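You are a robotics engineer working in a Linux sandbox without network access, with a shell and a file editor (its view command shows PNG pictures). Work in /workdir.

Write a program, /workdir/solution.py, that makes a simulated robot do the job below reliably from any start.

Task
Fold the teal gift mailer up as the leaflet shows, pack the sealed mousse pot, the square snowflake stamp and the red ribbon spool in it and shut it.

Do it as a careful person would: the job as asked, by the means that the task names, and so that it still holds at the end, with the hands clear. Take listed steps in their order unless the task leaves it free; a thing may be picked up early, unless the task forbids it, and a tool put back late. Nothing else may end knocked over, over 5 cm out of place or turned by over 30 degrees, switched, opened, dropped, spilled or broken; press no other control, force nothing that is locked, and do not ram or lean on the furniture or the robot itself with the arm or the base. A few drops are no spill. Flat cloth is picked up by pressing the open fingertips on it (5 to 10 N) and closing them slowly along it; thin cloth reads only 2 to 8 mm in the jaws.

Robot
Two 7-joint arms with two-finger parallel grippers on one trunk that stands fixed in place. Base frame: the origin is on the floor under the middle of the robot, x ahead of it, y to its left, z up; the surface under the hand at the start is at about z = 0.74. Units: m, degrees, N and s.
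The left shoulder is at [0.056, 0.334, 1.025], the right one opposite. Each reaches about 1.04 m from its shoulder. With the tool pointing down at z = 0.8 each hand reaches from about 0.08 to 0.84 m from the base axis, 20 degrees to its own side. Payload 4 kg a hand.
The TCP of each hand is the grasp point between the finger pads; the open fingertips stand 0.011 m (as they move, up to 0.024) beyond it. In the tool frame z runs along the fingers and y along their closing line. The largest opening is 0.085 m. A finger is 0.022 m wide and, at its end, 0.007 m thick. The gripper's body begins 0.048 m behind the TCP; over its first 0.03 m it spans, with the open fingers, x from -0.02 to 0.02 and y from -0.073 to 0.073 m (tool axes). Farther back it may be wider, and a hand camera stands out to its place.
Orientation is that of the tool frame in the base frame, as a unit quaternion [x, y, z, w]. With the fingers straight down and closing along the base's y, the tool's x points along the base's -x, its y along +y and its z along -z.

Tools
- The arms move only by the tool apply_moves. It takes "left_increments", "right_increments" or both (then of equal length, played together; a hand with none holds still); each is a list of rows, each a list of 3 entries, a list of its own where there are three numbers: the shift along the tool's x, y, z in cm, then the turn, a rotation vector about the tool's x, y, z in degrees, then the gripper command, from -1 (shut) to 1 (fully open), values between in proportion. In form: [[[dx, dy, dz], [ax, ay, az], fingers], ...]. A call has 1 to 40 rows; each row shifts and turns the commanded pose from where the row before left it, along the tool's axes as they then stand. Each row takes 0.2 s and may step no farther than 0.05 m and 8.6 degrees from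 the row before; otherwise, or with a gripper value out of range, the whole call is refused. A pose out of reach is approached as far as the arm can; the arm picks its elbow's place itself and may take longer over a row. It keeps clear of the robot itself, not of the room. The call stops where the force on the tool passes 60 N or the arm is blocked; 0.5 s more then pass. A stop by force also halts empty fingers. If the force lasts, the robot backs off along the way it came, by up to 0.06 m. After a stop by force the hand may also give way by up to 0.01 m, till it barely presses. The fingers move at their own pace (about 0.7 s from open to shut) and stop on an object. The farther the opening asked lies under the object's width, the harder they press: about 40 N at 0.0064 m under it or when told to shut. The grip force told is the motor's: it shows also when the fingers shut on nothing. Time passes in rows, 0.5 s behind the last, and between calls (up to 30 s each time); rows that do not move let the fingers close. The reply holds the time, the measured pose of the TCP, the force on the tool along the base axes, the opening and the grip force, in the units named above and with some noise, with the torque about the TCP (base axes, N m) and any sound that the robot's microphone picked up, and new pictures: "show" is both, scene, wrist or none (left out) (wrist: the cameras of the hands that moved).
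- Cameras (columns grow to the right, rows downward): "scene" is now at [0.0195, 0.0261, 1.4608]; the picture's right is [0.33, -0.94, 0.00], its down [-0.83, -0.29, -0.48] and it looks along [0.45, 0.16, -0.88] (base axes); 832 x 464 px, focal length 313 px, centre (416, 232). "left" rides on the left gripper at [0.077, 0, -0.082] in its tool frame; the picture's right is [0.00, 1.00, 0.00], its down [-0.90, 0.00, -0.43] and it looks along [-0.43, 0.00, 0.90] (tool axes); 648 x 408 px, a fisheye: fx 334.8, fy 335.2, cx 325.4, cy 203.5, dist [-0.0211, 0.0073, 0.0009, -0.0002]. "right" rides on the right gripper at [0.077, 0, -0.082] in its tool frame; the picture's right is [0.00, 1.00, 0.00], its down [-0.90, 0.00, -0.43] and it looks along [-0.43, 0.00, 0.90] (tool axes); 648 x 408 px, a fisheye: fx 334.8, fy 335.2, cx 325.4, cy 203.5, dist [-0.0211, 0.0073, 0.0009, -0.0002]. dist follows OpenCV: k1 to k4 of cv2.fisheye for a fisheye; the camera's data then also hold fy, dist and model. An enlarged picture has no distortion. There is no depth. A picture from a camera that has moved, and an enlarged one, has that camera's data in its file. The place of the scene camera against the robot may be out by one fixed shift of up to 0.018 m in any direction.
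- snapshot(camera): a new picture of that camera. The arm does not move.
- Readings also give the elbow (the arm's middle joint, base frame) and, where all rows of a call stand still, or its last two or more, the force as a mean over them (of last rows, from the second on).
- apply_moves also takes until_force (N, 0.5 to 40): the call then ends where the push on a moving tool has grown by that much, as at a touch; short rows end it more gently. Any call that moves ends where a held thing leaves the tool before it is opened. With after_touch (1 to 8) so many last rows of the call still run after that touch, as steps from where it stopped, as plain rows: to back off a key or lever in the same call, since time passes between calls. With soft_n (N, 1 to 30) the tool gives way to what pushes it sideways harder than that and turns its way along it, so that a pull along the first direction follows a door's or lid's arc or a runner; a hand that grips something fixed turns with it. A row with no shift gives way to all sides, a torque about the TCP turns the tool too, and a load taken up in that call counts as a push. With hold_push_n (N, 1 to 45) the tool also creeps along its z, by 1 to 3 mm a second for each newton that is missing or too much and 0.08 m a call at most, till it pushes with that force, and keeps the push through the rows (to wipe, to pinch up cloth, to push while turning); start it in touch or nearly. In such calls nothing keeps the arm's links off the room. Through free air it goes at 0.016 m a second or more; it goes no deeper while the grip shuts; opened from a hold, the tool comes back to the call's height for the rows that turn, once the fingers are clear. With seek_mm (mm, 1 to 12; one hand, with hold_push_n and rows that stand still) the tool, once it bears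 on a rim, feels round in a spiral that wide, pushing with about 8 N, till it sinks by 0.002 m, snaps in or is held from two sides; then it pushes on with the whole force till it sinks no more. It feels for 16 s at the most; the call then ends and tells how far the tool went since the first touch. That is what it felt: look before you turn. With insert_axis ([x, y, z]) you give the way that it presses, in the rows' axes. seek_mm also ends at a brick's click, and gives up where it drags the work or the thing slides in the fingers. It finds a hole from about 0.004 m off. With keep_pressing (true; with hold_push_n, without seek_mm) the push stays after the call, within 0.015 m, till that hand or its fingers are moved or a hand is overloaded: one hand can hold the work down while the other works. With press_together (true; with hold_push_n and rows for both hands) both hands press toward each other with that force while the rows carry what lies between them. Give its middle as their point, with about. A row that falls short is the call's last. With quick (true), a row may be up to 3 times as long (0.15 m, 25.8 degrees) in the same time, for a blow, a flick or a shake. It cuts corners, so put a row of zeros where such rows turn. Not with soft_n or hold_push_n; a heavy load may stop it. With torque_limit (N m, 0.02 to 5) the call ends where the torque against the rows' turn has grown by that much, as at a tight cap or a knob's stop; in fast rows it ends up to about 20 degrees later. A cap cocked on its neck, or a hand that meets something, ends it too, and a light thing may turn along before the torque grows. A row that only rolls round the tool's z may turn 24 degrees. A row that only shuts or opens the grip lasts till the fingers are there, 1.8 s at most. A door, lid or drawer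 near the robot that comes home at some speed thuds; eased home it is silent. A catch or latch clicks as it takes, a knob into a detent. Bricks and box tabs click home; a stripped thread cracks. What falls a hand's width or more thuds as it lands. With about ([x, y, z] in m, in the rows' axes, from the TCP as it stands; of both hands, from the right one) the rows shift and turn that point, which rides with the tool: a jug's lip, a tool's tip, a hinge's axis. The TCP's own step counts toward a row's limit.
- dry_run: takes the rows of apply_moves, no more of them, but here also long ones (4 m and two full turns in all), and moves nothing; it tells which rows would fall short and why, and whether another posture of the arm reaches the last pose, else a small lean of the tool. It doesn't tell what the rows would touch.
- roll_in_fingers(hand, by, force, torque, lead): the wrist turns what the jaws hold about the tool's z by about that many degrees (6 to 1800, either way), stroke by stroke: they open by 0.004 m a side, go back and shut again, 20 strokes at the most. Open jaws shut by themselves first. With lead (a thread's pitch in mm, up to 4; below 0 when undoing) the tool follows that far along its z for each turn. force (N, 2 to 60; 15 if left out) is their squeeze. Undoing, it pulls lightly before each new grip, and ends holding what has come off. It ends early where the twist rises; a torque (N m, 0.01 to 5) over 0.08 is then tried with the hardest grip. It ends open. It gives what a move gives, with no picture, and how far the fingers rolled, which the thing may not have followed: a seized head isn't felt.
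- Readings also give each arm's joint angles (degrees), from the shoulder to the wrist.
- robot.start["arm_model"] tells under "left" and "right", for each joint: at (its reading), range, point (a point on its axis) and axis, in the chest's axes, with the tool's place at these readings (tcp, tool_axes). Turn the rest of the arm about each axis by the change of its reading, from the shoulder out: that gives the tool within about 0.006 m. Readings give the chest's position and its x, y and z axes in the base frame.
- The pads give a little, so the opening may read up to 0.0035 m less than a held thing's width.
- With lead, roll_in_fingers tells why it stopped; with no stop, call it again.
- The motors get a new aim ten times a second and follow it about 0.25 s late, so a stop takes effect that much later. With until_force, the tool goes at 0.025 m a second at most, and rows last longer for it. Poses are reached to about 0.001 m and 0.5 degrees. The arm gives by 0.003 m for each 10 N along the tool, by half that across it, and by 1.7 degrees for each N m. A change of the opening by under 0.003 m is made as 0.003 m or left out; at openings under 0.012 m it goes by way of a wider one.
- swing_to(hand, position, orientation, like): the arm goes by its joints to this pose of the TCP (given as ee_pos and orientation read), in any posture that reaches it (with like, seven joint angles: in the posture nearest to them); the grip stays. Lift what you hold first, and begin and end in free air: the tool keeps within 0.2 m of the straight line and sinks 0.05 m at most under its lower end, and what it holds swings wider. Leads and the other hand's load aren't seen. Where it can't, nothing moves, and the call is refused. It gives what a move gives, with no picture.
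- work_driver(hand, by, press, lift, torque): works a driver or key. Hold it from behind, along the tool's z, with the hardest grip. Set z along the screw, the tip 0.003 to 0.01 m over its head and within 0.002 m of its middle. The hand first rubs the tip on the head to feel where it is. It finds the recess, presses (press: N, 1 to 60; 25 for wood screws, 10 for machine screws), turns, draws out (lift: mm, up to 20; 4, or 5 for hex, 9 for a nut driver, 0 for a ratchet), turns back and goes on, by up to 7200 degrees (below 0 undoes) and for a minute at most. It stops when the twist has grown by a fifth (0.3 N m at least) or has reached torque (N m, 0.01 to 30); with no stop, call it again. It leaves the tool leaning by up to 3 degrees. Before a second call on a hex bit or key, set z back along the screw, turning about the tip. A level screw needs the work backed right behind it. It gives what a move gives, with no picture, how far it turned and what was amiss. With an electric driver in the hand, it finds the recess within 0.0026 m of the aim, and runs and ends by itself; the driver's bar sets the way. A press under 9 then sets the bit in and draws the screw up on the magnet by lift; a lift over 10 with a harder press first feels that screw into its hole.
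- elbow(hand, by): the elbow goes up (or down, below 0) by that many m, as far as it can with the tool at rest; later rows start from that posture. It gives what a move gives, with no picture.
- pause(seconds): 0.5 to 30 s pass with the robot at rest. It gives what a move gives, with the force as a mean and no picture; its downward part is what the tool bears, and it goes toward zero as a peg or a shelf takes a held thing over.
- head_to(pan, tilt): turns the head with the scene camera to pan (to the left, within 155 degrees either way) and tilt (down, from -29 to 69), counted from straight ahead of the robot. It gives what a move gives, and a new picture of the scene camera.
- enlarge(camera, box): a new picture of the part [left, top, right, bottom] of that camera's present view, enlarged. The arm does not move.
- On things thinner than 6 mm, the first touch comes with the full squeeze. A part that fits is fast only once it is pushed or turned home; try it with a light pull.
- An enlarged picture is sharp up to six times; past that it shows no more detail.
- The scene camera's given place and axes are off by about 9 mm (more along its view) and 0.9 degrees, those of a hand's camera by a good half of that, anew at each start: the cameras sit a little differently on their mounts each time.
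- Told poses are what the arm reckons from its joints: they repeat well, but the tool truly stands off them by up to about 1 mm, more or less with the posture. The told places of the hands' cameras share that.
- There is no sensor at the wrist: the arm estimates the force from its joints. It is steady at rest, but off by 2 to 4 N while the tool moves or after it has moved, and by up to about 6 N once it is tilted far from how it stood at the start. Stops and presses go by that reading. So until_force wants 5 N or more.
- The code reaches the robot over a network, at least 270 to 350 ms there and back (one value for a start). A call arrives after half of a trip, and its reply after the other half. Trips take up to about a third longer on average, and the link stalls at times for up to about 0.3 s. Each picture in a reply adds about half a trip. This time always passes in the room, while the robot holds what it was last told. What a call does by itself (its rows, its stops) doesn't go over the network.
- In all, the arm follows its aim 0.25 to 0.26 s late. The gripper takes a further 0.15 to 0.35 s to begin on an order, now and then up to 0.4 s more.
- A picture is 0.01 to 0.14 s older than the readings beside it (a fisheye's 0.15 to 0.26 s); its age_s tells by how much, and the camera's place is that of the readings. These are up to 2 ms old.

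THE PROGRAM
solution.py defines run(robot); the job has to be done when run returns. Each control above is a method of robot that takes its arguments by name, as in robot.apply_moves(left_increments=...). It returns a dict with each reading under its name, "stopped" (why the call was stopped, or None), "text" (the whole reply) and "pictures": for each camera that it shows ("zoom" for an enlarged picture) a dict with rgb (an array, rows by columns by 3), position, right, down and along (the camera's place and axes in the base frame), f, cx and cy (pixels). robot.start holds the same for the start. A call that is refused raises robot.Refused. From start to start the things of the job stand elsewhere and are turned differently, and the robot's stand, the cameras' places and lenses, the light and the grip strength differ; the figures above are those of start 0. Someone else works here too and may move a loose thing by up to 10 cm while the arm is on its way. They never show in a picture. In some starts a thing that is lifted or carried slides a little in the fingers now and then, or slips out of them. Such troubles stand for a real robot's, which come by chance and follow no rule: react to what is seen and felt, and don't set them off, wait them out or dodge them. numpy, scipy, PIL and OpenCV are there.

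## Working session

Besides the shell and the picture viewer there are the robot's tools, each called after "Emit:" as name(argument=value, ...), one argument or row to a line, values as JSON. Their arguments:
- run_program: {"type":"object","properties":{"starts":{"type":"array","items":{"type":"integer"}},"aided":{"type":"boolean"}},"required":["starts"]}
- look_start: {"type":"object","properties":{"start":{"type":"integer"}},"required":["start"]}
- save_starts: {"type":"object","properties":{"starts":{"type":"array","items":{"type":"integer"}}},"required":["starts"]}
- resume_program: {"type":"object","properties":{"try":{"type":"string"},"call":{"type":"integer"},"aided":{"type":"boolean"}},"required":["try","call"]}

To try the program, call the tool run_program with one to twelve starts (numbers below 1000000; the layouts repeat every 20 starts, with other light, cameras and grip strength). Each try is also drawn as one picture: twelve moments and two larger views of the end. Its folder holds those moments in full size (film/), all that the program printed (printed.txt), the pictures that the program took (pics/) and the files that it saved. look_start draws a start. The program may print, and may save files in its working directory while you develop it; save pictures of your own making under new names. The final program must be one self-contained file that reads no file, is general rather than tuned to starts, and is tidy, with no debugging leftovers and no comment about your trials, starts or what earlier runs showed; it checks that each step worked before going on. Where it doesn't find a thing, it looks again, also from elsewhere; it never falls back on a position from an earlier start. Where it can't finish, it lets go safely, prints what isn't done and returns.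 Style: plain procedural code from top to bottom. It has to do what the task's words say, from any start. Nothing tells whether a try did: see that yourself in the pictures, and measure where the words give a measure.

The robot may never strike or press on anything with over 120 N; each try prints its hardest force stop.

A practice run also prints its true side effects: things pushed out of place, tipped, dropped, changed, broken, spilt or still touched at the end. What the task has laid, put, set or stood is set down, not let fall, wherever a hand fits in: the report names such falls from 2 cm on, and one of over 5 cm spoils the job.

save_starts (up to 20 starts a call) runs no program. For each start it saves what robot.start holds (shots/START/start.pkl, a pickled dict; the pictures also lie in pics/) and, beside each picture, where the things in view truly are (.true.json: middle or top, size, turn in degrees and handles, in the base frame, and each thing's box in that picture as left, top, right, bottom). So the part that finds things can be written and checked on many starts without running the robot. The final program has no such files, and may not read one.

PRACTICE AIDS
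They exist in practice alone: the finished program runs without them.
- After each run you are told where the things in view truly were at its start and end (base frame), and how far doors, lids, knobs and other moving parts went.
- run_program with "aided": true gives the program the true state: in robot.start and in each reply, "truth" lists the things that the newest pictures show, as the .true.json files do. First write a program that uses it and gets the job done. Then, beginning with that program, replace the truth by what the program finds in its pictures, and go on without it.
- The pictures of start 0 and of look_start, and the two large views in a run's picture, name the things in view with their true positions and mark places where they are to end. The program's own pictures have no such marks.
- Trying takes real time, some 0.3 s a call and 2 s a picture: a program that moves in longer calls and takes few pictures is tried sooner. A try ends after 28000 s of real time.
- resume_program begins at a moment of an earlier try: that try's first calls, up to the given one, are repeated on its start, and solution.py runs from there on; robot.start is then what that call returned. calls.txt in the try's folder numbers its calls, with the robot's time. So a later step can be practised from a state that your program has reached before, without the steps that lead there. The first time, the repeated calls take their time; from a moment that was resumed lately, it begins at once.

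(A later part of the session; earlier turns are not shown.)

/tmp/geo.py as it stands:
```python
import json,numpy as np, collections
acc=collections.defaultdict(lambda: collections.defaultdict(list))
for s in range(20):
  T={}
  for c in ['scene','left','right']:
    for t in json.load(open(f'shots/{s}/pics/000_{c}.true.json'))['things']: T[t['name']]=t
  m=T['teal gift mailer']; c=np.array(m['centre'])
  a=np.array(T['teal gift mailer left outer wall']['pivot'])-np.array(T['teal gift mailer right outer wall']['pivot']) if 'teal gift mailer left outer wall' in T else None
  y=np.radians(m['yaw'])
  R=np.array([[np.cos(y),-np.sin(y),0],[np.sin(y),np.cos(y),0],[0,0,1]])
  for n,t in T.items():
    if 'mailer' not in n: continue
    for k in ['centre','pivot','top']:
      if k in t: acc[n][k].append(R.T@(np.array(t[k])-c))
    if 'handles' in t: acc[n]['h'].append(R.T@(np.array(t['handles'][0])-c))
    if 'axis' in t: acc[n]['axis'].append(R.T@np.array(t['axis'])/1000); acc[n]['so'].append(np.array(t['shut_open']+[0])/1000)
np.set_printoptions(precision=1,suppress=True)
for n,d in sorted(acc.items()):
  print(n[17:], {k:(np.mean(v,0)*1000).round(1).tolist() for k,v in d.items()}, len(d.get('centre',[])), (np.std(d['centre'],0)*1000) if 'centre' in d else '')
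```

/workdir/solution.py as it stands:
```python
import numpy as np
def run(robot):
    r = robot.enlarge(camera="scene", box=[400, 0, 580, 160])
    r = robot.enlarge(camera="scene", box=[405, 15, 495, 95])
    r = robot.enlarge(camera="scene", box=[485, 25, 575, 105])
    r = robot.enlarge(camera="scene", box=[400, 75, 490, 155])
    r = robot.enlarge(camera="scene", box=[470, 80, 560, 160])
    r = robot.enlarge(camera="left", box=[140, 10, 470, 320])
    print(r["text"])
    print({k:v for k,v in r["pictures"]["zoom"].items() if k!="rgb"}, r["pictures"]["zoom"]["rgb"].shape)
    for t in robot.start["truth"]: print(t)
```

View /workdir/runs/002_start0/pics/005_zoom.png

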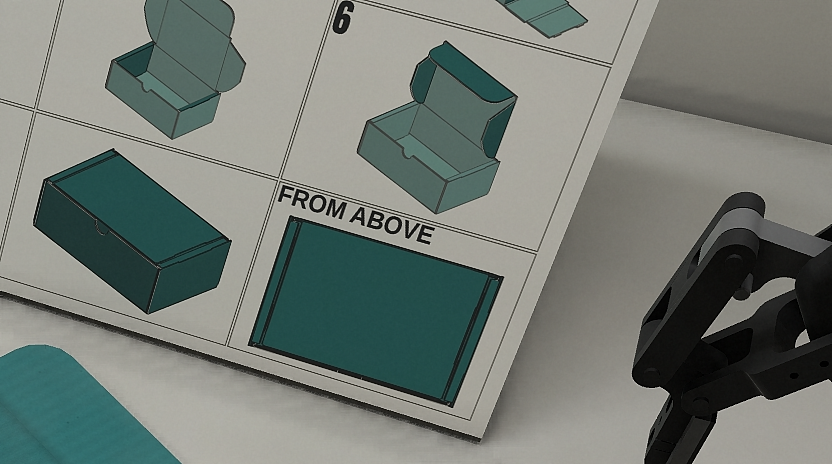

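View /workdir/runs/002_start0/pics/004_zoom.png

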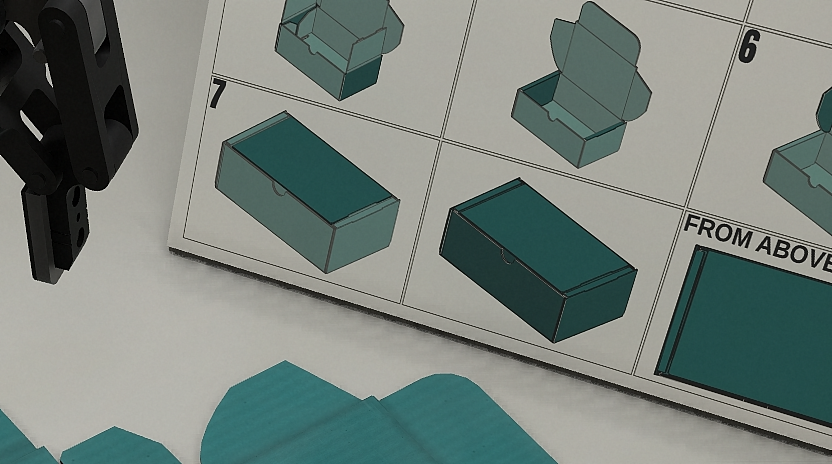

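```bash
cd /workdir; sed -i '/^  a=np.array/d' /tmp/geo.py; python3 /tmp/geo.py
```

```text
 {'centre': [0.0, 0.0, 0.0]} 20 [0. 0. 0.]
back wall {'centre': [-0.2, 85.7, 0.0], 'pivot': [-0.2, 56.5, 0.0], 'axis': [1.0, 0.0, 0.0], 'so': [90.0, 0.0, 0.0]} 20 [0.5 0.5 0. ]
front wall {'centre': [0.2, -85.2, 0.0], 'pivot': [0.1, -56.4, 0.0], 'axis': [-1.0, -0.0, 0.0], 'so': [90.0, 0.0, 0.0]} 15 [0.7 0.3 0. ]
inside {'top': [-0.0, 4.0, 2.0]} 0 
left back ear {'centre': [-115.0, 83.9, 0.0], 'pivot': [-90.1, 86.0, 0.0], 'h': [-134.6, 80.0, 0.0], 'axis': [-0.0, 1.0, 0.0], 'so': [90.0, 0.0, 0.0]} 19 [0.5 0.6 0. ]
left front ear {'centre': [-114.5, -84.6, 0.0], 'pivot': [-89.7, -86.5, 0.0], 'h': [-134.1, -80.9, 0.0], 'axis': [-0.0, 1.0, 0.0], 'so': [90.0, 0.0, 0.0]} 13 [0.5 0.7 0. ]
left inner wall {'centre': [-186.5, -0.5, 0.0], 'pivot': [-158.0, -0.5, 0.0], 'h': [-207.6, -0.7, 0.0], 'axis': [-0.0, 1.0, 0.0], 'so': [90.0, 0.0, 0.0]} 12 [0.5 0.7 0. ]
left lid wing {'centre': [-103.5, 170.2, 0.0], 'pivot': [-82.4, 167.8, 0.0], 'h': [-123.4, 181.9, 0.0], 'axis': [-0.0, 1.0, 0.0], 'so': [90.0, 0.0, 0.0]} 13 [0.7 0.5 0. ]
left outer wall {'centre': [-122.5, -0.4, 0.0], 'pivot': [-93.3, -0.2, 0.0], 'axis': [-0.0, 1.0, 0.0], 'so': [90.0, 0.0, 0.0]} 19 [0.5 0.7 0. ]
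left wall top {'centre': [-154.9, -0.7, 0.0], 'pivot': [-151.2, -0.6, 0.0], 'axis': [-0.0, 1.0, 0.0], 'so': [90.0, 0.0, 0.0]} 15 [0.4 0.6 0. ]
lid {'centre': [-0.2, 169.5, 0.0], 'pivot': [-0.2, 114.6, 0.0], 'axis': [1.0, 0.0, 0.0], 'so': [90.0, 0.0, 0.0]} 17 [0.8 0.5 0. ]
right back ear {'centre': [114.5, 84.3, 0.0], 'pivot': [89.8, 86.4, 0.0], 'h': [134.2, 80.5, 0.0], 'axis': [0.0, -1.0, 0.0], 'so': [90.0, 0.0, 0.0]} 20 [0.5 0.6 0. ]
right front ear {'centre': [114.8, -84.0, 0.0], 'pivot': [90.1, -86.2, 0.0], 'h': [134.5, -80.2, 0.0], 'axis': [0.0, -1.0, 0.0], 'so': [90.0, 0.0, 0.0]} 10 [0.6 0.6 0. ]
right inner wall {'centre': [186.6, -0.4, 0.0], 'pivot': [157.8, -0.3, 0.0], 'h': [207.2, -0.5, 0.0], 'axis': [-0.0, -1.0, 0.0], 'so': [90.0, 0.0, 0.0]} 4 [0.4 1.  0. ]
right lid wing {'centre': [103.0, 170.7, 0.0], 'pivot': [81.7, 167.9, 0.0], 'h': [122.6, 182.4, 0.0], 'axis': [0.0, -1.0, 0.0], 'so': [90.0, 0.0, 0.0]} 13 [0.8 0.5 0. ]
right outer wall {'centre': [122.3, 0.3, 0.0], 'pivot': [93.2, 0.3, 0.0], 'axis': [0.0, -1.0, 0.0], 'so': [90.0, 0.0, 0.0]} 13 [0.4 0.8 0. ]
right wall top {'centre': [154.7, 0.4, 0.0], 'pivot': [151.2, 0.3, 0.0], 'axis': [0.0, -1.0, 0.0], 'so': [90.0, 0.0, 0.0]} 7 [0.4 0.9 0. ]
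tuck flap {'centre': [0.0, 249.6, 0.0], 'pivot': [0.0, 224.0, 0.0], 'h': [-0.1, 267.2, 0.0], 'axis': [1.0, -0.0, 0.0], 'so': [90.0, 0.0, 0.0]} 10 [1.1 0.3 0. ]
```

```bash
mkdir -p /workdir/dev; cd /workdir/dev; cat > lib0.py <<'EOF'
import numpy as np, pickle, time
from scipy.spatial.transform import Rotation as Rot
np.set_printoptions(precision=4, suppress=True, linewidth=160)
S = {}
def begin(robot):
    S["robot"] = robot; S["last"] = robot.start; S["n"] = 0; S["truth"] = {}
    note(robot.start)
    for h in ("left", "right"):
        sync(h)
        S[h + "_g"] = float(np.clip(robot.start[h + "_gripper_width"] / 0.0853 * 2 - 1, -1, 1))
        if S[h + "_g"] < -0.93: S[h + "_g"] = -1.0
def note(r):
    if "left_ee_pos" in r: S["last"] = r
    for t in r.get("truth", []) or []:
        S["truth"][t["name"].replace("teal gift mailer ", "")] = dict(t, at=r.get("t"))
    return r
def meas(h):
    r = S["last"]
    return np.array(r[h + "_ee_pos"]), Rot.from_quat(r[h + "_orientation"]).as_matrix()
def sync(h):
    S[h] = meas(h)
def call(name, **k):
    S["n"] += 1
    return note(getattr(S["robot"], name)(**k))
def interp(a, b, n):
    rv = Rot.from_matrix(a[1].T @ b[1]).as_rotvec()
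    return [(a[0] + (b[0] - a[0]) * i / n, a[1] @ Rot.from_rotvec(rv * i / n).as_matrix()) for i in range(1, n + 1)]
def nsteps(a, b, step, turn):
    return int(max(1, np.ceil(np.linalg.norm(b[0] - a[0]) / step), np.ceil(np.degrees(Rot.from_matrix(a[1].T @ b[1]).magnitude()) / turn)))
def rows_of(a, poses, g):
    out = []
    for i, b in enumerate(poses):
        out.append([(a[1].T @ (b[0] - a[0]) * 100).tolist(), np.degrees(Rot.from_matrix(a[1].T @ b[1]).as_rotvec()).tolist(), float(g[i] if np.ndim(g) else g)])
        a = b
    return out
def go(left=None, right=None, step=0.03, turn=7.0, lg=None, rg=None, **k):
    """left/right: list of (p,R) way points, equal number"""
    W = {h: ([w] if isinstance(w, tuple) else w) for h, w in (("left", left), ("right", right)) if w is not None}
    if lg is not None: S["left_g"] = lg
    if rg is not None: S["right_g"] = rg
    P = {h: [] for h in W}; cur = {h: S[h] for h in W}
    for i in range(len(next(iter(W.values())))):
        n = max(nsteps(cur[h], W[h][i], step, turn) for h in W)
        for h in W:
            P[h] += interp(cur[h], W[h][i], n); cur[h] = W[h][i]
    N = len(next(iter(P.values())))
    for s in range(0, N, 40):
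        a = {h + "_increments": rows_of(S[h], P[h][s:s + 40], S[h + "_g"]) for h in W}
        kk = dict(k)
        if s + 40 < N: kk.pop("show", None)
        r = call("apply_moves", **a, **kk)
        for h in W: S[h] = P[h][s:s + 40][-1]
        if r["stopped"]:
            print("  stopped:", r["stopped"])
            for h in W: sync(h)
            break
    return r
def Rz(d): return Rot.from_euler("z", d, degrees=True).as_matrix()
def Rx(d): return Rot.from_euler("x", d, degrees=True).as_matrix()
def Ry(d): return Rot.from_euler("y", d, degrees=True).as_matrix()
DOWN = np.diag([-1.0, 1.0, -1.0])
def tip_len(w):
    y = 0.037 - (0.0853 - w) / 2
    return 0.011 + np.sqrt(0.0575 ** 2 - y * y) - 0.044
def gcmd(w): return float(np.clip(w / 0.0853 * 2 - 1, -1, 1))
def angles():
    t = S["last"].get("t")
    return " ".join(f"{n.replace('left ','L').replace('right ','R').replace(' wall','').replace(' ','')}={v['now']:.0f}" for n, v in S["truth"].items() if "now" in v and v["at"] == t)
def show(tag, *hs):
    r = S["last"]
    s = f"[{S['n']}] t={r['t']:.1f} {tag}:"
    for h in hs:
        p, R = meas(h)
        s += f" {h[0]} p={p} err={((p - S[h][0]) * 1000).round(1)} F={np.array(r[h + '_force'])} w={r[h + '_gripper_width']}"
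    print(s)
def box_truth():
    T = S["truth"]; m = T["teal gift mailer"]
    c = np.array(m["centre"]); c[2] = 0.74
    return c, Rz(m["yaw"])
EOF
cat > mk.sh <<'EOF'
#!/bin/bash
cd /workdir/dev; cat "$@" > ../solution.py; python3 -m py_compile ../solution.py
EOF
chmod +x mk.sh
cat > e1.py <<'EOF'
def run(robot):
    begin(robot)
    c, B = box_truth()
    print(c, S["truth"]["teal gift mailer"])
    # camera straight down over the blank
    R = Rz(12) @ Ry(25.4) @ DOWN
    cam = c + B @ np.array([0, 0.07, 0.36])
    p = cam - R @ np.array([0.077, 0, -0.082])
    r = go(left=(p, R), show="wrist"); show("over", "left"); print(r["text"]); print(len(r["truth"]))
    for box in ([100, 0, 340, 240], [310, 0, 550, 240], [100, 168, 340, 408], [310, 168, 550, 408]):
        r = call("enlarge", camera="left", box=box)
    # side views of the right gripper, seen by the left camera
    pr = np.array([0.45, -0.10, 0.90])
    Rl = Rz(-90) @ Ry(-50) @ DOWN
    pl = np.array([0.45, 0.20, 0.90])
    r = go(left=(pl, Rl), right=(pr, Rz(90) @ DOWN), rg=-1, show="both"); show("side", "left", "right"); print(r["text"])
    r = call("enlarge", camera="left", box=[200, 0, 450, 300])
    r = go(right=(pr, Rz(90) @ DOWN), rg=1); r = go(right=(pr, Rz(90) @ DOWN), rg=1)
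    r = call("enlarge", camera="left", box=[200, 0, 450, 300])
    r = go(right=(pr, DOWN), rg=-1); show("side", "left", "right")
    r = call("enlarge", camera="left", box=[200, 0, 450, 300])
EOF
./mk.sh lib0.py e1.py
```

```text
(no output)
```

Emit:
run_program(
  starts=[7],
  aided=true,
)

```text
start 7: the program ran to its end; ended at 16 s after 12 calls; force stops 0; side effects: none; picture: runs/003_start7/film.png
truly, at the start (base frame, m): teal gift mailer middle [0.424, 0.186, 0.741], turned -78.0 degrees; sealed mousse pot middle [0.374, -0.161, 0.752], turned -96.0 degrees; teal gift mailer inside top [0.428, 0.187, 0.743], turned -78.0 degrees; square snowflake stamp middle [0.442, -0.169, 0.752], turned -80.0 degrees; red ribbon spool middle [0.557, -0.13, 0.751], turned -77.0 degrees; teal gift mailer left lid wing middle [0.569, 0.323, 0.741], turned to 0.0 degrees (shut 90.0, open 0.0); teal gift mailer left back ear middle [0.482, 0.316, 0.741], turned to 0.0 degrees (shut 90.0, open 0.0); teal gift mailer lid middle [0.59, 0.222, 0.741], turned to -0.0 degrees (shut 90.0, open 0.0); teal gift mailer back wall middle [0.508, 0.204, 0.741], turned to -0.0 degrees (shut 90.0, open 0.0); teal gift mailer left outer wall middle [0.398, 0.306, 0.741], turned to -0.0 degrees (shut 90.0, open 0.0); teal gift mailer tuck flap middle [0.668, 0.239, 0.741], turned to -0.0 degrees (shut 90.0, open 0.0); teal gift mailer left wall top middle [0.391, 0.337, 0.741], turned to 0.0 degrees (shut 90.0, open 0.0); teal gift mailer left inner wall middle [0.385, 0.368, 0.741], turned to 0.0 degrees (shut 90.0, open 0.0); teal gift mailer right lid wing middle [0.612, 0.121, 0.741], turned to 0.0 degrees (shut 90.0, open 0.0); teal gift mailer right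 back ear middle [0.531, 0.092, 0.741], turned to 0.0 degrees (shut 90.0, open 0.0); teal gift mailer left front ear middle [0.318, 0.28, 0.741], turned to -0.0 degrees (shut 90.0, open 0.0)
truly, at the end (base frame, m): teal gift mailer middle [0.424, 0.186, 0.741], turned -78.0 degrees; sealed mousse pot middle [0.374, -0.161, 0.752], turned -96.0 degrees; teal gift mailer inside top [0.428, 0.187, 0.743], turned -78.0 degrees; square snowflake stamp middle [0.442, -0.169, 0.752], turned -80.0 degrees; red ribbon spool middle [0.557, -0.13, 0.751], turned -77.0 degrees; teal gift mailer back wall middle [0.508, 0.204, 0.741], turned to -0.0 degrees (shut 90.0, open 0.0); teal gift mailer right inner wall middle [0.464, 0.004, 0.741], turned to 0.0 degrees (shut 90.0, open 0.0); teal gift mailer left back ear middle [0.482, 0.316, 0.741], turned to 0.0 degrees (shut 90.0, open 0.0); teal gift mailer left outer wall middle [0.398, 0.306, 0.741], turned to -0.0 degrees (shut 90.0, open 0.0); teal gift mailer front wall middle [0.341, 0.168, 0.741], turned to 0.0 degrees (shut 90.0, open 0.0); teal gift mailer right back ear middle [0.531, 0.092, 0.741], turned to 0.0 degrees (shut 90.0, open 0.0); teal gift mailer lid middle [0.59, 0.222, 0.741], turned to -0.0 degrees (shut 90.0, open 0.0); teal gift mailer right outer wall middle [0.45, 0.066, 0.741], turned to -0.0 degrees (shut 90.0, open 0.0); teal gift mailer right wall top middle [0.457, 0.035, 0.741], turned to 0.0 degrees (shut 90.0, open 0.0); teal gift mailer left wall top middle [0.391, 0.337, 0.741], turned to 0.0 degrees (shut 90.0, open 0.0); teal gift mailer left lid wing middle [0.569, 0.323, 0.741], turned to 0.0 degrees (shut 90.0, open 0.0)
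truly, parts that move: teal gift mailer left lid wing turns from 90 (shut) to 0 (open) degrees: 0 at the start, 0 to 0 on the way, 0 at the end; teal gift mailer left back ear turns from 90 (shut) to 0 (open) degrees: 0 at the start, 0 to 0 on the way, 0 at the end; teal gift mailer lid turns from 90 (shut) to 0 (open) degrees: -0 at the start, -0 to -0 on the way, -0 at the end; teal gift mailer back wall turns from 90 (shut) to 0 (open) degrees: -0 at the start, -0 to -0 on the way, -0 at the end; teal gift mailer left outer wall turns from 90 (shut) to 0 (open) degrees: -0 at the start, -0 to -0 on the way, -0 at the end; teal gift mailer tuck flap turns from 90 (shut) to 0 (open) degrees: -0 at the start, -0 to -0 on the way, -0 at the end; teal gift mailer left wall top turns from 90 (shut) to 0 (open) degrees: 0 at the start, 0 to 0 on the way, 0 at the end; teal gift mailer left inner wall turns from 90 (shut) to 0 (open) degrees: 0 at the start, 0 to 0 on the way, 0 at the end
[0.424 0.186 0.74 ] {'name': 'teal gift mailer', 'centre': [0.424, 0.186, 0.741], 'size': [0.186, 0.113, 0.003], 'yaw': -78.0, 'tilt': 0, 'foot_top_z': [0.74, 0.743], 'at': 0.0}
[1] t=1.7 over: l p=[0.5258 0.2075 0.9937] err=[-0.3 -0.2  0.8] F=[0.2 1.  2. ] w=0.0852
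t: 1.7
left_ee_pos: [0.5258, 0.2075, 0.9937]
left_orientation: [-0.103, 0.97, -0.021, -0.218]
left_force: [0.2, 1.0, 2.0]
left_wrist_torque: [-0.18, -0.09, 0.1]
left_gripper_width: 0.0852
left_grip_force: 0.1
left_joint angles: [-10.2, 53.0, -52.8, 54.3, 22.3, 106.4, 135.5]
left_elbow: [0.386, 0.397, 1.2819]
right_ee_pos: [0.5046, -0.1996, 1.0303]
right_orientation: [-0.001, 1.0, -0.001, 0.0]
right_force: [-0.1, 0.4, 0.4]
right_wrist_torque: [-0.2, -0.05, 0.05]
right_gripper_width: 0.0852
right_grip_force: 0.1
right_joint angles: [-13.9, 30.0, -50.0, 80.5, 22.9, 80.1, 144.0]
right_elbow: [0.258, -0.387, 1.3921]
left joints allow a turn about the tool's z of: [50.0, -350.0]
chest position: [-0.0001, 0.0001, 1.0248]
chest axes: [[1.0, -0.0001, 0.0001], [0.0001, 1.0, -0.0001], [-0.0001, 0.0001, 1.0]]
head pan, tilt: [14.5, 61.9]
16
[6] t=8.1 side: l p=[0.4608 0.2003 0.9142] err=[10.8  0.3 14.2] F=[ 0.  -0.4 -1.5] w=0.0852 r p=[ 0.4557 -0.1113  0.9149] err=[  5.7 -11.3  14.9] F=[ 0.8 -1.4  1.4] w=0.0
t: 8.1
left_ee_pos: [0.4608, 0.2003, 0.9142]
left_orientation: [0.556, 0.75, -0.274, 0.231]
left_force: [0.0, -0.4, -1.5]
left_wrist_torque: [-0.09, 0.09, 0.01]
left_gripper_width: 0.0852
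left_grip_force: 0.0
left_joint angles: [-25.0, 114.9, -156.1, 112.9, 83.9, 117.2, 175.5]
left_elbow: [0.4001, 0.5079, 0.8502]
left hand out of reach, approached as far as the arm can: row 16 (row 16: joint 6, 7 at its end (1 is at the shoulder); short by 0.004 m and 5.0 degrees)
right_ee_pos: [0.4557, -0.1113, 0.9149]
right_orientation: [-0.641, 0.768, 0.001, 0.0]
right_force: [0.8, -1.4, 1.4]
right_wrist_torque: [0.19, -0.06, -0.15]
right_gripper_width: 0.0
right_grip_force: 23.4
right_joint angles: [-12.5, 65.8, -95.5, 95.3, 65.3, 92.7, 175.1]
right_elbow: [0.4291, -0.4252, 1.2029]
left joints allow a turn about the tool's z of: [0.0, -360.0]
right joints allow a turn about the tool's z of: [360.0, 0.0]
chest position: [-0.0, 0.0, 1.0248]
chest axes: [[1.0, 0.0, 0.0], [0.0, 1.0, 0.0], [0.0, 0.0, 1.0]]
head pan, tilt: [14.5, 61.9]
[11] t=15.8 side: l p=[0.4605 0.2003 0.9145] err=[10.5  0.3 14.5] F=[-0.1 -0.3 -1.6] w=0.0852 r p=[ 0.4557 -0.1107  0.9148] err=[  5.7 -10.7  14.8] F=[0.6 1.4 0.2] w=0.0
```

```bash
cd /workdir; ls runs/003_start7/pics | grep png; cat > dev/cam.py <<'EOF'
import json, numpy as np, cv2
from PIL import Image
def load(path):
    d=json.load(open(path.replace('.png','.json'))); d={k:(np.array(v) if isinstance(v,list) else v) for k,v in d.items()}
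    d['rgb']=np.array(Image.open(path).convert('RGB')); return d
def project(c,P):
    q=np.asarray(P,float)-c['position']; x=q@c['right']; y=q@c['down']; z=q@c['along']
    if c.get('model')=='fisheye':
        r=np.hypot(x,y)+1e-12; t=np.arctan2(r,z); k=c['dist']; td=t*(1+k[0]*t**2+k[1]*t**4+k[2]*t**6+k[3]*t**8)
        return np.stack([c['cx']+c['f']*td*x/r, c['cy']+c['fy']*td*y/r],-1)
    return np.stack([c['cx']+c['f']*x/z, c['cy']+c['f']*y/z],-1)
def rect(c,o,B,xr,yr,res,z=0.0):
    xs=np.arange(xr[0],xr[1],res); ys=np.arange(yr[1],yr[0],-res)
    X,Y=np.meshgrid(xs,ys); P=o+np.stack([X,Y,np.full_like(X,z)],-1)@B.T
    uv=project(c,P).astype(np.float32)-0.5
    return cv2.remap(c['rgb'],uv[...,0],uv[...,1],cv2.INTER_CUBIC)
EOF
cd dev; python3 -c "
from cam import *
from scipy.spatial.transform import Rotation as Rot
B=Rot.from_euler('z',-78,degrees=True).as_matrix(); o=np.array([.424,.186,.74])
acc=None
for i in (2,3,4,5):
    im=rect(load(f'../runs/003_start7/pics/00{i}_zoom.png'),o,B,(-.23,.23),(-.13,.29),0.0004,0.0025)
    acc=im if acc is None else np.where(cv2.erode((im.sum(2)>0).astype(np.uint8),np.ones((9,9)))[...,None]>0,im,acc)
Image.fromarray(acc).save('/tmp/blank.png')
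ims=[Image.open(f'../runs/003_start7/pics/{n}_zoom.png') for n in ('007','009','012')]
W=Image.new('RGB',(sum(i.width for i in ims),ims[0].height)); x=0
for i in ims: W.paste(i,(x,0)); x+=i.width
W.save('/tmp/g.png')
"
```

```text
000_left.png
000_right.png
000_scene.png
001_left.png
002_zoom.png
003_zoom.png
004_zoom.png
005_zoom.png
006_left.png
006_right.png
006_scene.png
007_zoom.png
010_zoom.png
013_zoom.pngTraceback (most recent call last):
  File "<string>", line 10, in <module>
    ims=[Image.open(f'../runs/003_start7/pics/{n}_zoom.png') for n in ('007','009','012')]
         ~~~~~~~~~~^^^^^^^^^^^^^^^^^^^^^^^^^^^^^^^^^^^^^^^^^
    fp = builtins.open(filename, "rb")
FileNotFoundError: [Errno 2] No such file or directory: '../runs/003_start7/pics/009_zoom.png'
```

```bash
cd /workdir/dev; python3 -c "
from PIL import Image
ims=[Image.open(f'../runs/003_start7/pics/{n}_zoom.png') for n in ('007','010','013')]
W=Image.new('RGB',(sum(i.width for i in ims),ims[0].height)); x=0
for i in ims: W.paste(i,(x,0)); x+=i.width
W.save('/tmp/g.png')
"
```

```text
(no output)
```

View /tmp/blank.png

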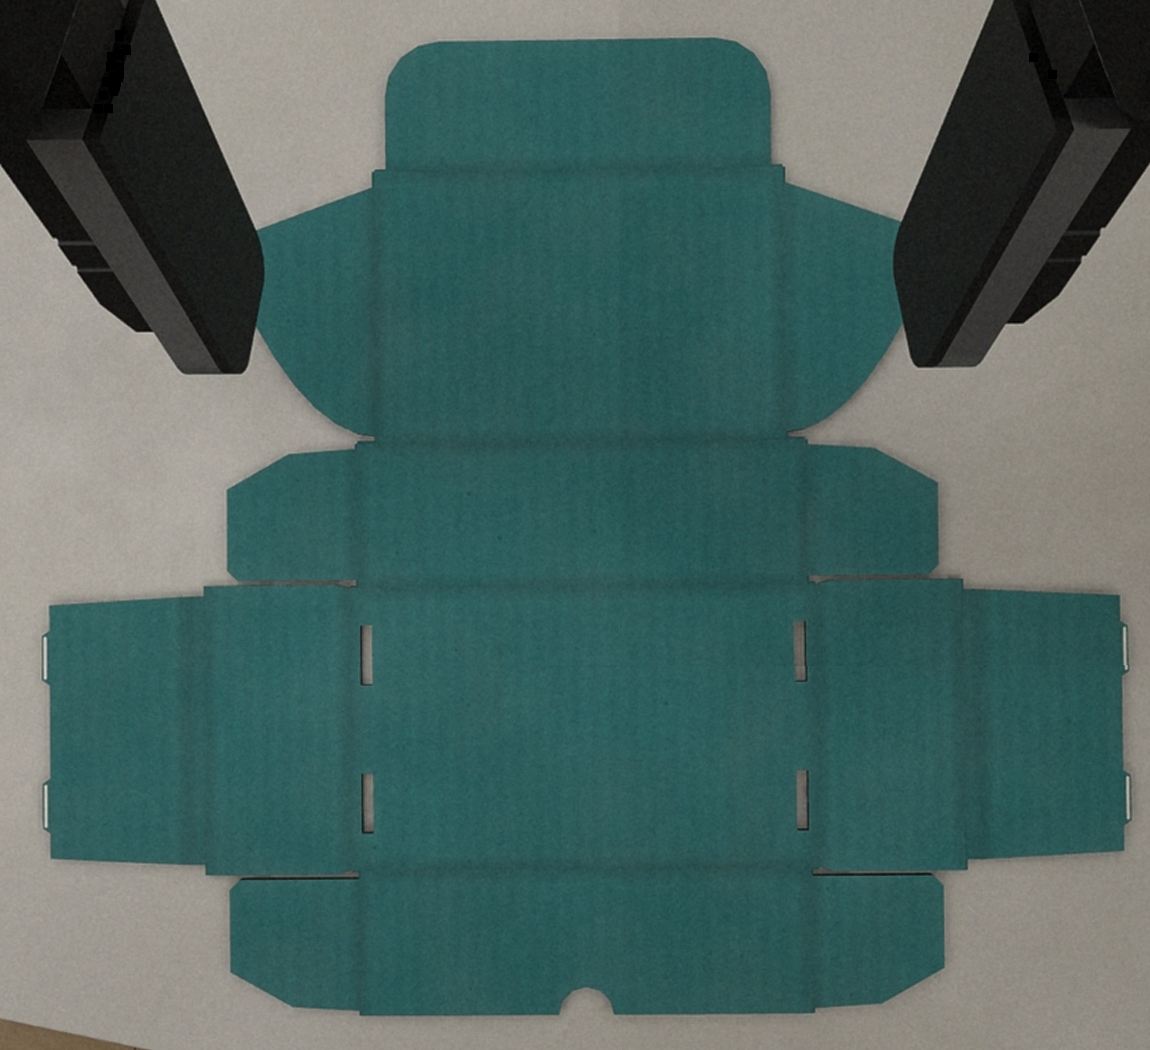

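View /tmp/g.png

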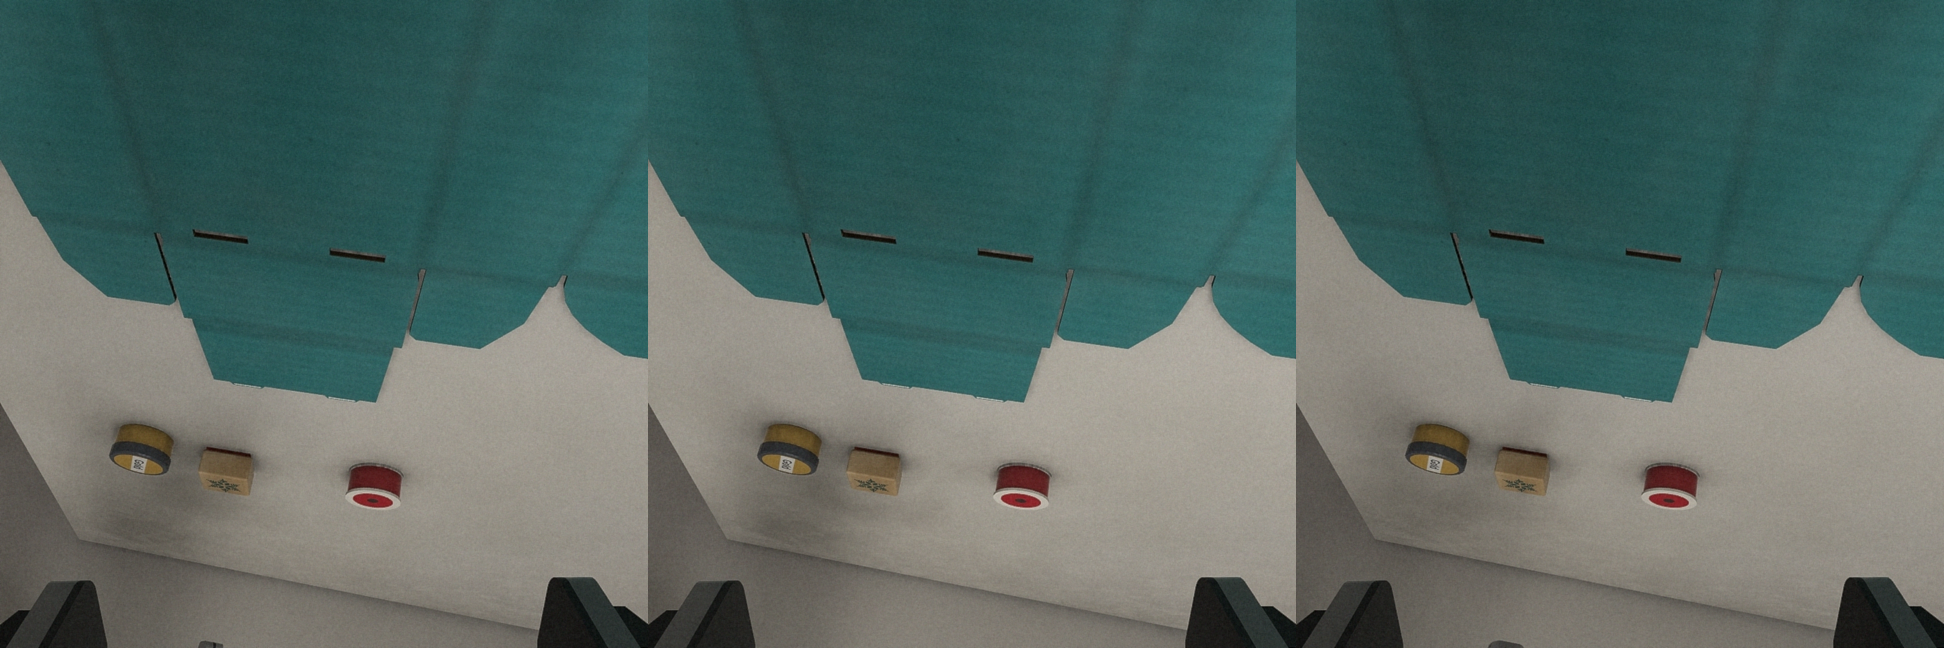

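```bash
cd /workdir/dev
cat > e2.py <<'EOF'
def run(robot):
    begin(robot)
    c, B = box_truth(); yaw = S["truth"]["teal gift mailer"]["yaw"] + 90
    def P(x, y, z): return c + B @ np.array([x, y, z]) / 1000
    def tip(p, R, w=0): return (p - R[:, 2] * tip_len(w), R)
    RL = B @ Ry(-25) @ Rz(90) @ DOWN     # leans to the left
    RR = B @ Rz(90) @ Rz(-90) @ DOWN     # closing along box y
    go(left=tip(P(-40, 0, 60), RL), right=tip(P(50, -125, 60), RR), lg=-1, rg=-1); show("above", "left", "right")
    r = go(left=tip(P(-40, 0, 12), RL), right=tip(P(50, -128, 10), RR), show="scene"); show("near", "left", "right"); print(r["text"])
    r = go(left=tip(P(-40, 0, -8), RL), until_force=8, step=0.002); show("touch", "left"); print(r["text"][:600])
    r = go(right=tip(P(50, -128, -8), RR), until_force=5, step=0.002); show("touch", "right", "left")
    r = call("pause", seconds=0.5); show("pause", "right", "left"); print(angles(), len(r.get("truth", [])))
    print("tip z", (meas("right")[0] + RR[:, 2] * tip_len(0))[2], (meas("left")[0] + RL[:, 2] * tip_len(0))[2])
    r = go(right=tip(P(50, -128, 1.0), RR), step=0.002); show("up", "right", "left")
    for y in (-124, -123, -122, -121, -120):
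        r = go(right=tip(P(50, y, 1.0), RR), step=0.002); show(f"in {y}", "right", "left")
    rad = 120 - 7 - 56.5
    for a in (5, 10, 20, 30, 45, 60):
        t = np.radians(a)
        r = go(right=tip(P(50, -56.5 - 7 - rad * np.cos(t), 1.0 + rad * np.sin(t)), RR), step=0.003, show="scene" if a in (10, 45) else "none"); show(f"arc {a}", "right"); print(angles())
    r = call("enlarge", camera="scene", box=[300, 100, 520, 260])
EOF
./mk.sh lib0.py e2.py
```

```text
(no output)
```

Emit:
run_program(
  starts=[7],
  aided=true,
)

```text
start 7: the program ran to its end; ended at 27 s after 18 calls; force stops 0; side effects: sampler is still touched; picture: runs/004_start7/film.png
truly, at the start (base frame, m): teal gift mailer middle [0.424, 0.186, 0.741], turned -78.0 degrees; sealed mousse pot middle [0.374, -0.161, 0.752], turned -96.0 degrees; teal gift mailer inside top [0.428, 0.187, 0.743], turned -78.0 degrees; square snowflake stamp middle [0.442, -0.169, 0.752], turned -80.0 degrees; red ribbon spool middle [0.557, -0.13, 0.751], turned -77.0 degrees; teal gift mailer left lid wing middle [0.569, 0.323, 0.741], turned to 0.0 degrees (shut 90.0, open 0.0); teal gift mailer left back ear middle [0.482, 0.316, 0.741], turned to 0.0 degrees (shut 90.0, open 0.0); teal gift mailer lid middle [0.59, 0.222, 0.741], turned to -0.0 degrees (shut 90.0, open 0.0); teal gift mailer back wall middle [0.508, 0.204, 0.741], turned to -0.0 degrees (shut 90.0, open 0.0); teal gift mailer left outer wall middle [0.398, 0.306, 0.741], turned to -0.0 degrees (shut 90.0, open 0.0); teal gift mailer tuck flap middle [0.668, 0.239, 0.741], turned to -0.0 degrees (shut 90.0, open 0.0); teal gift mailer left wall top middle [0.391, 0.337, 0.741], turned to 0.0 degrees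 (shut 90.0, open 0.0); teal gift mailer left inner wall middle [0.385, 0.368, 0.741], turned to 0.0 degrees (shut 90.0, open 0.0); teal gift mailer right lid wing middle [0.612, 0.121, 0.741], turned to 0.0 degrees (shut 90.0, open 0.0); teal gift mailer right back ear middle [0.531, 0.092, 0.741], turned to 0.0 degrees (shut 90.0, open 0.0); teal gift mailer left front ear middle [0.318, 0.28, 0.741], turned to -0.0 degrees (shut 90.0, open 0.0)
truly, at the end (base frame, m): teal gift mailer middle [0.424, 0.186, 0.741], turned -78.0 degrees; sealed mousse pot middle [0.374, -0.161, 0.752], turned -96.0 degrees; teal gift mailer inside top [0.428, 0.187, 0.743], turned -78.0 degrees; square snowflake stamp middle [0.442, -0.169, 0.752], turned -80.0 degrees; red ribbon spool middle [0.557, -0.13, 0.751], turned -77.0 degrees; teal gift mailer left outer wall middle [0.398, 0.306, 0.742], turned to 0.0 degrees (shut 90.0, open 0.0); teal gift mailer front wall middle [0.341, 0.168, 0.741], turned to -0.0 degrees (shut 90.0, open 0.0); teal gift mailer right front ear middle [0.366, 0.056, 0.742], turned to 0.0 degrees (shut 90.0, open 0.0); teal gift mailer back wall middle [0.508, 0.204, 0.741], turned to -0.0 degrees (shut 90.0, open 0.0); teal gift mailer left wall top middle [0.392, 0.337, 0.742], turned to -0.0 degrees (shut 90.0, open 0.0); teal gift mailer left back ear middle [0.482, 0.316, 0.742], turned to 0.0 degrees (shut 90.0, open 0.0); teal gift mailer left front ear middle [0.318, 0.28, 0.742], turned to 0.0 degrees (shut 90.0, open 0.0); teal gift mailer right outer wall middle [0.45, 0.066, 0.742], turned to 0.0 degrees (shut 90.0, open 0.0); teal gift mailer left inner wall middle [0.385, 0.368, 0.742], turned to -0.0 degrees (shut 90.0, open 0.0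); teal gift mailer right wall top middle [0.457, 0.035, 0.742], turned to -0.0 degrees (shut 90.0, open 0.0); teal gift mailer lid middle [0.59, 0.222, 0.741], turned to 0.0 degrees (shut 90.0, open 0.0)
truly, parts that move: teal gift mailer left lid wing turns from 90 (shut) to 0 (open) degrees: 0 at the start, 0 to 0 on the way, 0 at the end; teal gift mailer left back ear turns from 90 (shut) to 0 (open) degrees: 0 at the start, 0 to 0 on the way, 0 at the end; teal gift mailer lid turns from 90 (shut) to 0 (open) degrees: -0 at the start, -0 to -0 on the way, 0 at the end; teal gift mailer back wall turns from 90 (shut) to 0 (open) degrees: -0 at the start, -0 to -0 on the way, -0 at the end; teal gift mailer left outer wall turns from 90 (shut) to 0 (open) degrees: -0 at the start, -0 to -0 on the way, 0 at the end; teal gift mailer tuck flap turns from 90 (shut) to 0 (open) degrees: -0 at the start, -0 to -0 on the way, -0 at the end; teal gift mailer left wall top turns from 90 (shut) to 0 (open) degrees: 0 at the start, 0 to 0 on the way, -0 at the end; teal gift mailer left inner wall turns from 90 (shut) to 0 (open) degrees: 0 at the start, 0 to 0 on the way, -0 at the end
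 t=11.1 pause: r p=[0.3088 0.111  0.7641] err=[0.1 0.2 0. ] F=[-0.9 -0.8  2.2] w=0.0 l p=[0.414  0.2347 0.7664] err=[0.  0.  0.2] F=[-0.9  1.6  1.2] w=0.0
Lbackear=0 lid=0 back=-0 Louter=0 Lwalltop=-0 Linner=-0 Lfrontear=0 front=0 Rfrontear=0 Router=0 Rwalltop=-0 16
tip z 0.7398782602501461 0.7444476486491323
[6] t=12.1 up: r p=[0.3098 0.1111 0.7648] err=[ 0.6  0.6 -0.4] F=[-0.5 -0.2  1.4] w=0.0 l p=[0.414  0.2347 0.7664] err=[0.  0.  0.2] F=[-0.9  1.5  1.1] w=0.0
[7] t=13.5 in -124: r p=[0.3137 0.1117 0.7653] err=[0.6 0.4 0.1] F=[-0.6 -1.1  1.3] w=0.0 l p=[0.414  0.2347 0.7664] err=[0.  0.  0.2] F=[-0.8  1.6  1.1] w=0.0
[8] t=14.5 in -123: r p=[0.3146 0.1119 0.7651] err=[ 0.5  0.4 -0.1] F=[-0.6 -1.4  1.6] w=0.0 l p=[0.414  0.2347 0.7664] err=[0.  0.  0.2] F=[-0.9  1.6  1.2] w=0.0
[9] t=15.5 in -122: r p=[0.3154 0.1123 0.7651] err=[ 0.3  0.6 -0.1] F=[-0.1 -0.9  1.3] w=0.0 l p=[0.414  0.2347 0.7664] err=[0.  0.  0.2] F=[-0.9  1.7  1.2] w=0.0
[10] t=16.5 in -121: r p=[0.3161 0.1126 0.7651] err=[ 0.1  0.7 -0.1] F=[-0.4 -0.6  1.6] w=0.0 l p=[0.414  0.2347 0.7664] err=[0.  0.  0.2] F=[-0.8  1.6  1.2] w=0.0
[11] t=17.5 in -120: r p=[0.3169 0.1127 0.7657] err=[-0.1  0.6  0.5] F=[-1.1 -1.1  3. ] w=0.0 l p=[0.414  0.2348 0.7664] err=[0.  0.1 0.2] F=[-0.8  1.8  1.1] w=0.0
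[12] t=18.7 arc 5: r p=[0.3171 0.1123 0.7697] err=[-0.1  0.1 -0.4] F=[ 0.9 -0.1  0.8] w=0.0
Lbackear=0 lid=0 back=-0 Louter=0 Lwalltop=-0 Linner=-0 Lfrontear=0 front=-0 Rfrontear=0 Router=0 Rwalltop=-0
[13] t=19.9 arc 10: r p=[0.3183 0.1126 0.7748] err=[ 0.4  0.3 -0.2] F=[ 1.  -0.2  0.8] w=0.0
Lbackear=0 lid=0 back=-0 Louter=0 Lwalltop=-0 Linner=-0 Lfrontear=0 front=-0 Rfrontear=0 Router=0 Rwalltop=-0
[14] t=21.6 arc 20: r p=[0.3202 0.1132 0.7846] err=[-0.2  0.3  0.1] F=[ 1.3 -0.5  0.9] w=0.0
Lbackear=0 lid=0 back=-0 Louter=0 Lwalltop=-0 Linner=-0 Lfrontear=0 front=-0 Rfrontear=0 Router=0 Rwalltop=-0
[15] t=23.2 arc 30: r p=[0.3242 0.1142 0.7937] err=[-0.2  0.5  0.2] F=[ 0.9 -1.   0.2] w=0.0
Lbackear=0 lid=0 back=-0 Louter=0 Lwalltop=-0 Linner=-0 Lfrontear=0 front=-0 Rfrontear=0 Router=0 Rwalltop=-0
[16] t=25.0 arc 45: r p=[0.3328 0.1157 0.8046] err=[-0.4  0.1 -0.6] F=[ 0.3 -1.4  0.2] w=0.0
Lbackear=0 lid=0 back=-0 Louter=0 Lwalltop=-0 Linner=-0 Lfrontear=0 front=-0 Rfrontear=0 Router=0 Rwalltop=-0
[17] t=26.9 arc 60: r p=[0.3444 0.1179 0.8138] err=[-0.3 -0.1 -0.4] F=[ 0.1 -0.9  0.5] w=0.0
Lbackear=0 lid=0 back=-0 Louter=0 Lwalltop=-0 Linner=-0 Lfrontear=0 front=-0 Rfrontear=0 Router=0 Rwalltop=-0
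```

```bash
cd /workdir; head -60 runs/004_start7/printed.txt | cut -c1-260 | grep -v "joint angles\|chest\|orientation\|elbow\|grip" | head -50; ls runs/004_start7/pics/*.png
```

```text
[1] t=3.7 above: l p=[0.4134 0.2345 0.8228] err=[-0.2 -0.6  0.8] F=[-0.4  0.5 -1.2] w=0.0 r p=[0.3119 0.1111 0.824 ] err=[-0.2 -0.  -0.2] F=[ 0.2  0.  -0.4] w=0.0
[2] t=4.8 near: l p=[0.4134 0.2343 0.7736] err=[-0.2 -0.8 -0.4] F=[0.1 1.8 1.3] w=0.0 r p=[0.3091 0.1112 0.7746] err=[-0.1  0.7  0.4] F=[ 0.6 -1.4  0.7] w=0.0
t: 4.8
left_ee_pos: [0.4134, 0.2343, 0.7736]
left_force: [0.1, 1.8, 1.3]
left_wrist_torque: [-0.11, 0.11, -0.03]
right_ee_pos: [0.3091, 0.1112, 0.7746]
right_force: [0.6, -1.4, 0.7]
right_wrist_torque: [0.14, 0.06, 0.05]
left joints allow a turn about the tool's z of: [80.0, -360.0]
right joints allow a turn about the tool's z of: [260.0, -180.0]
head pan, tilt: [14.5, 61.9]
  stopped: stopped in row 8 (left hand): the force on the tool changed by as much as was asked; the commanded pose now lies on the row's line, as far along as the tool got
[3] t=7.4 touch: l p=[0.414  0.2347 0.7662] err=[0. 0. 0.] F=[-1.   2.   3.4] w=0.0
t: 7.4
left_ee_pos: [0.414, 0.2347, 0.7662]
left_force: [-1.0, 2.0, 3.4]
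left_wrist_torque: [-0.16, -0.06, -0.18]
right_ee_pos: [0.3091, 0.111, 0.7748]
right_force: [0.6, -1.2, 0.6]
right_wrist_torque: [0.13, 0.0, 0.06]
  stopped: stopped in row 8 (right hand): the force on the tool changed by as much as was asked; the commanded pose now lies on the row's line, as far along as the tool got
[4] t=9.8 touch: r p=[0.3087 0.1108 0.7641] err=[0. 0. 0.] F=[-1.  -1.1  2.8] w=0.0 l p=[0.414  0.2347 0.7664] err=[0.  0.  0.2] F=[-0.7  1.6  1.4] w=0.0
[5] t=11.1 pause: r p=[0.3088 0.111  0.7641] err=[0.1 0.2 0. ] F=[-0.9 -0.8  2.2] w=0.0 l p=[0.414  0.2347 0.7664] err=[0.  0.  0.2] F=[-0.9  1.6  1.2] w=0.0
Lbackear=0 lid=0 back=-0 Louter=0 Lwalltop=-0 Linner=-0 Lfrontear=0 front=0 Rfrontear=0 Router=0 Rwalltop=-0 16
tip z 0.7398782602501461 0.7444476486491323
[6] t=12.1 up: r p=[0.3098 0.1111 0.7648] err=[ 0.6  0.6 -0.4] F=[-0.5 -0.2  1.4] w=0.0 l p=[0.414  0.2347 0.7664] err=[0.  0.  0.2] F=[-0.9  1.5  1.1] w=0.0
[7] t=13.5 in -124: r p=[0.3137 0.1117 0.7653] err=[0.6 0.4 0.1] F=[-0.6 -1.1  1.3] w=0.0 l p=[0.414  0.2347 0.7664] err=[0.  0.  0.2] F=[-0.8  1.6  1.1] w=0.0
[8] t=14.5 in -123: r p=[0.3146 0.1119 0.7651] err=[ 0.5  0.4 -0.1] F=[-0.6 -1.4  1.6] w=0.0 l p=[0.414  0.2347 0.7664] err=[0.  0.  0.2] F=[-0.9  1.6  1.2] w=0.0
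[9] t=15.5 in -122: r p=[0.3154 0.1123 0.7651] err=[ 0.3  0.6 -0.1] F=[-0.1 -0.9  1.3] w=0.0 l p=[0.414  0.2347 0.7664] err=[0.  0.  0.2] F=[-0.9  1.7  1.2] w=0.0
[10] t=16.5 in -121: r p=[0.3161 0.1126 0.7651] err=[ 0.1  0.7 -0.1] F=[-0.4 -0.6  1.6] w=0.0 l p=[0.414  0.2347 0.7664] err=[0.  0.  0.2] F=[-0.8  1.6  1.2] w=0.0
[11] t=17.5 in -120: r p=[0.3169 0.1127 0.7657] err=[-0.1  0.6  0.5] F=[-1.1 -1.1  3. ] w=0.0 l p=[0.414  0.2348 0.7664] err=[0.  0.1 0.2] F=[-0.8  1.8  1.1] w=0.0
[12] t=18.7 arc 5: r p=[0.3171 0.1123 0.7697] err=[-0.1  0.1 -0.4] F=[ 0.9 -0.1  0.8] w=0.0
Lbackear=0 lid=0 back=-0 Louter=0 Lwalltop=-0 Linner=-0 Lfrontear=0 front=-0 Rfrontear=0 Router=0 Rwalltop=-0
[13] t=19.9 arc 10: r p=[0.3183 0.1126 0.7748] err=[ 0.4  0.3 -0.2] F=[ 1.  -0.2  0.8] w=0.0
Lbackear=0 lid=0 back=-0 Louter=0 Lwalltop=-0 Linner=-0 Lfrontear=0 front=-0 Rfrontear=0 Router=0 Rwalltop=-0
[14] t=21.6 arc 20: r p=[0.3202 0.1132 0.7846] err=[-0.2  0.3  0.1] F=[ 1.3 -0.5  0.9] w=0.0
Lbackear=0 lid=0 back=-0 Louter=0 Lwalltop=-0 Linner=-0 Lfrontear=0 front=-0 Rfrontear=0 Router=0 Rwalltop=-0
runs/004_start7/pics/000_left.png
runs/004_start7/pics/000_right.png
runs/004_start7/pics/000_scene.png
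runs/004_start7/pics/002_scene.png
runs/004_start7/pics/015_scene.png
runs/004_start7/pics/018_scene.png
runs/004_start7/pics/020_zoom.png
```

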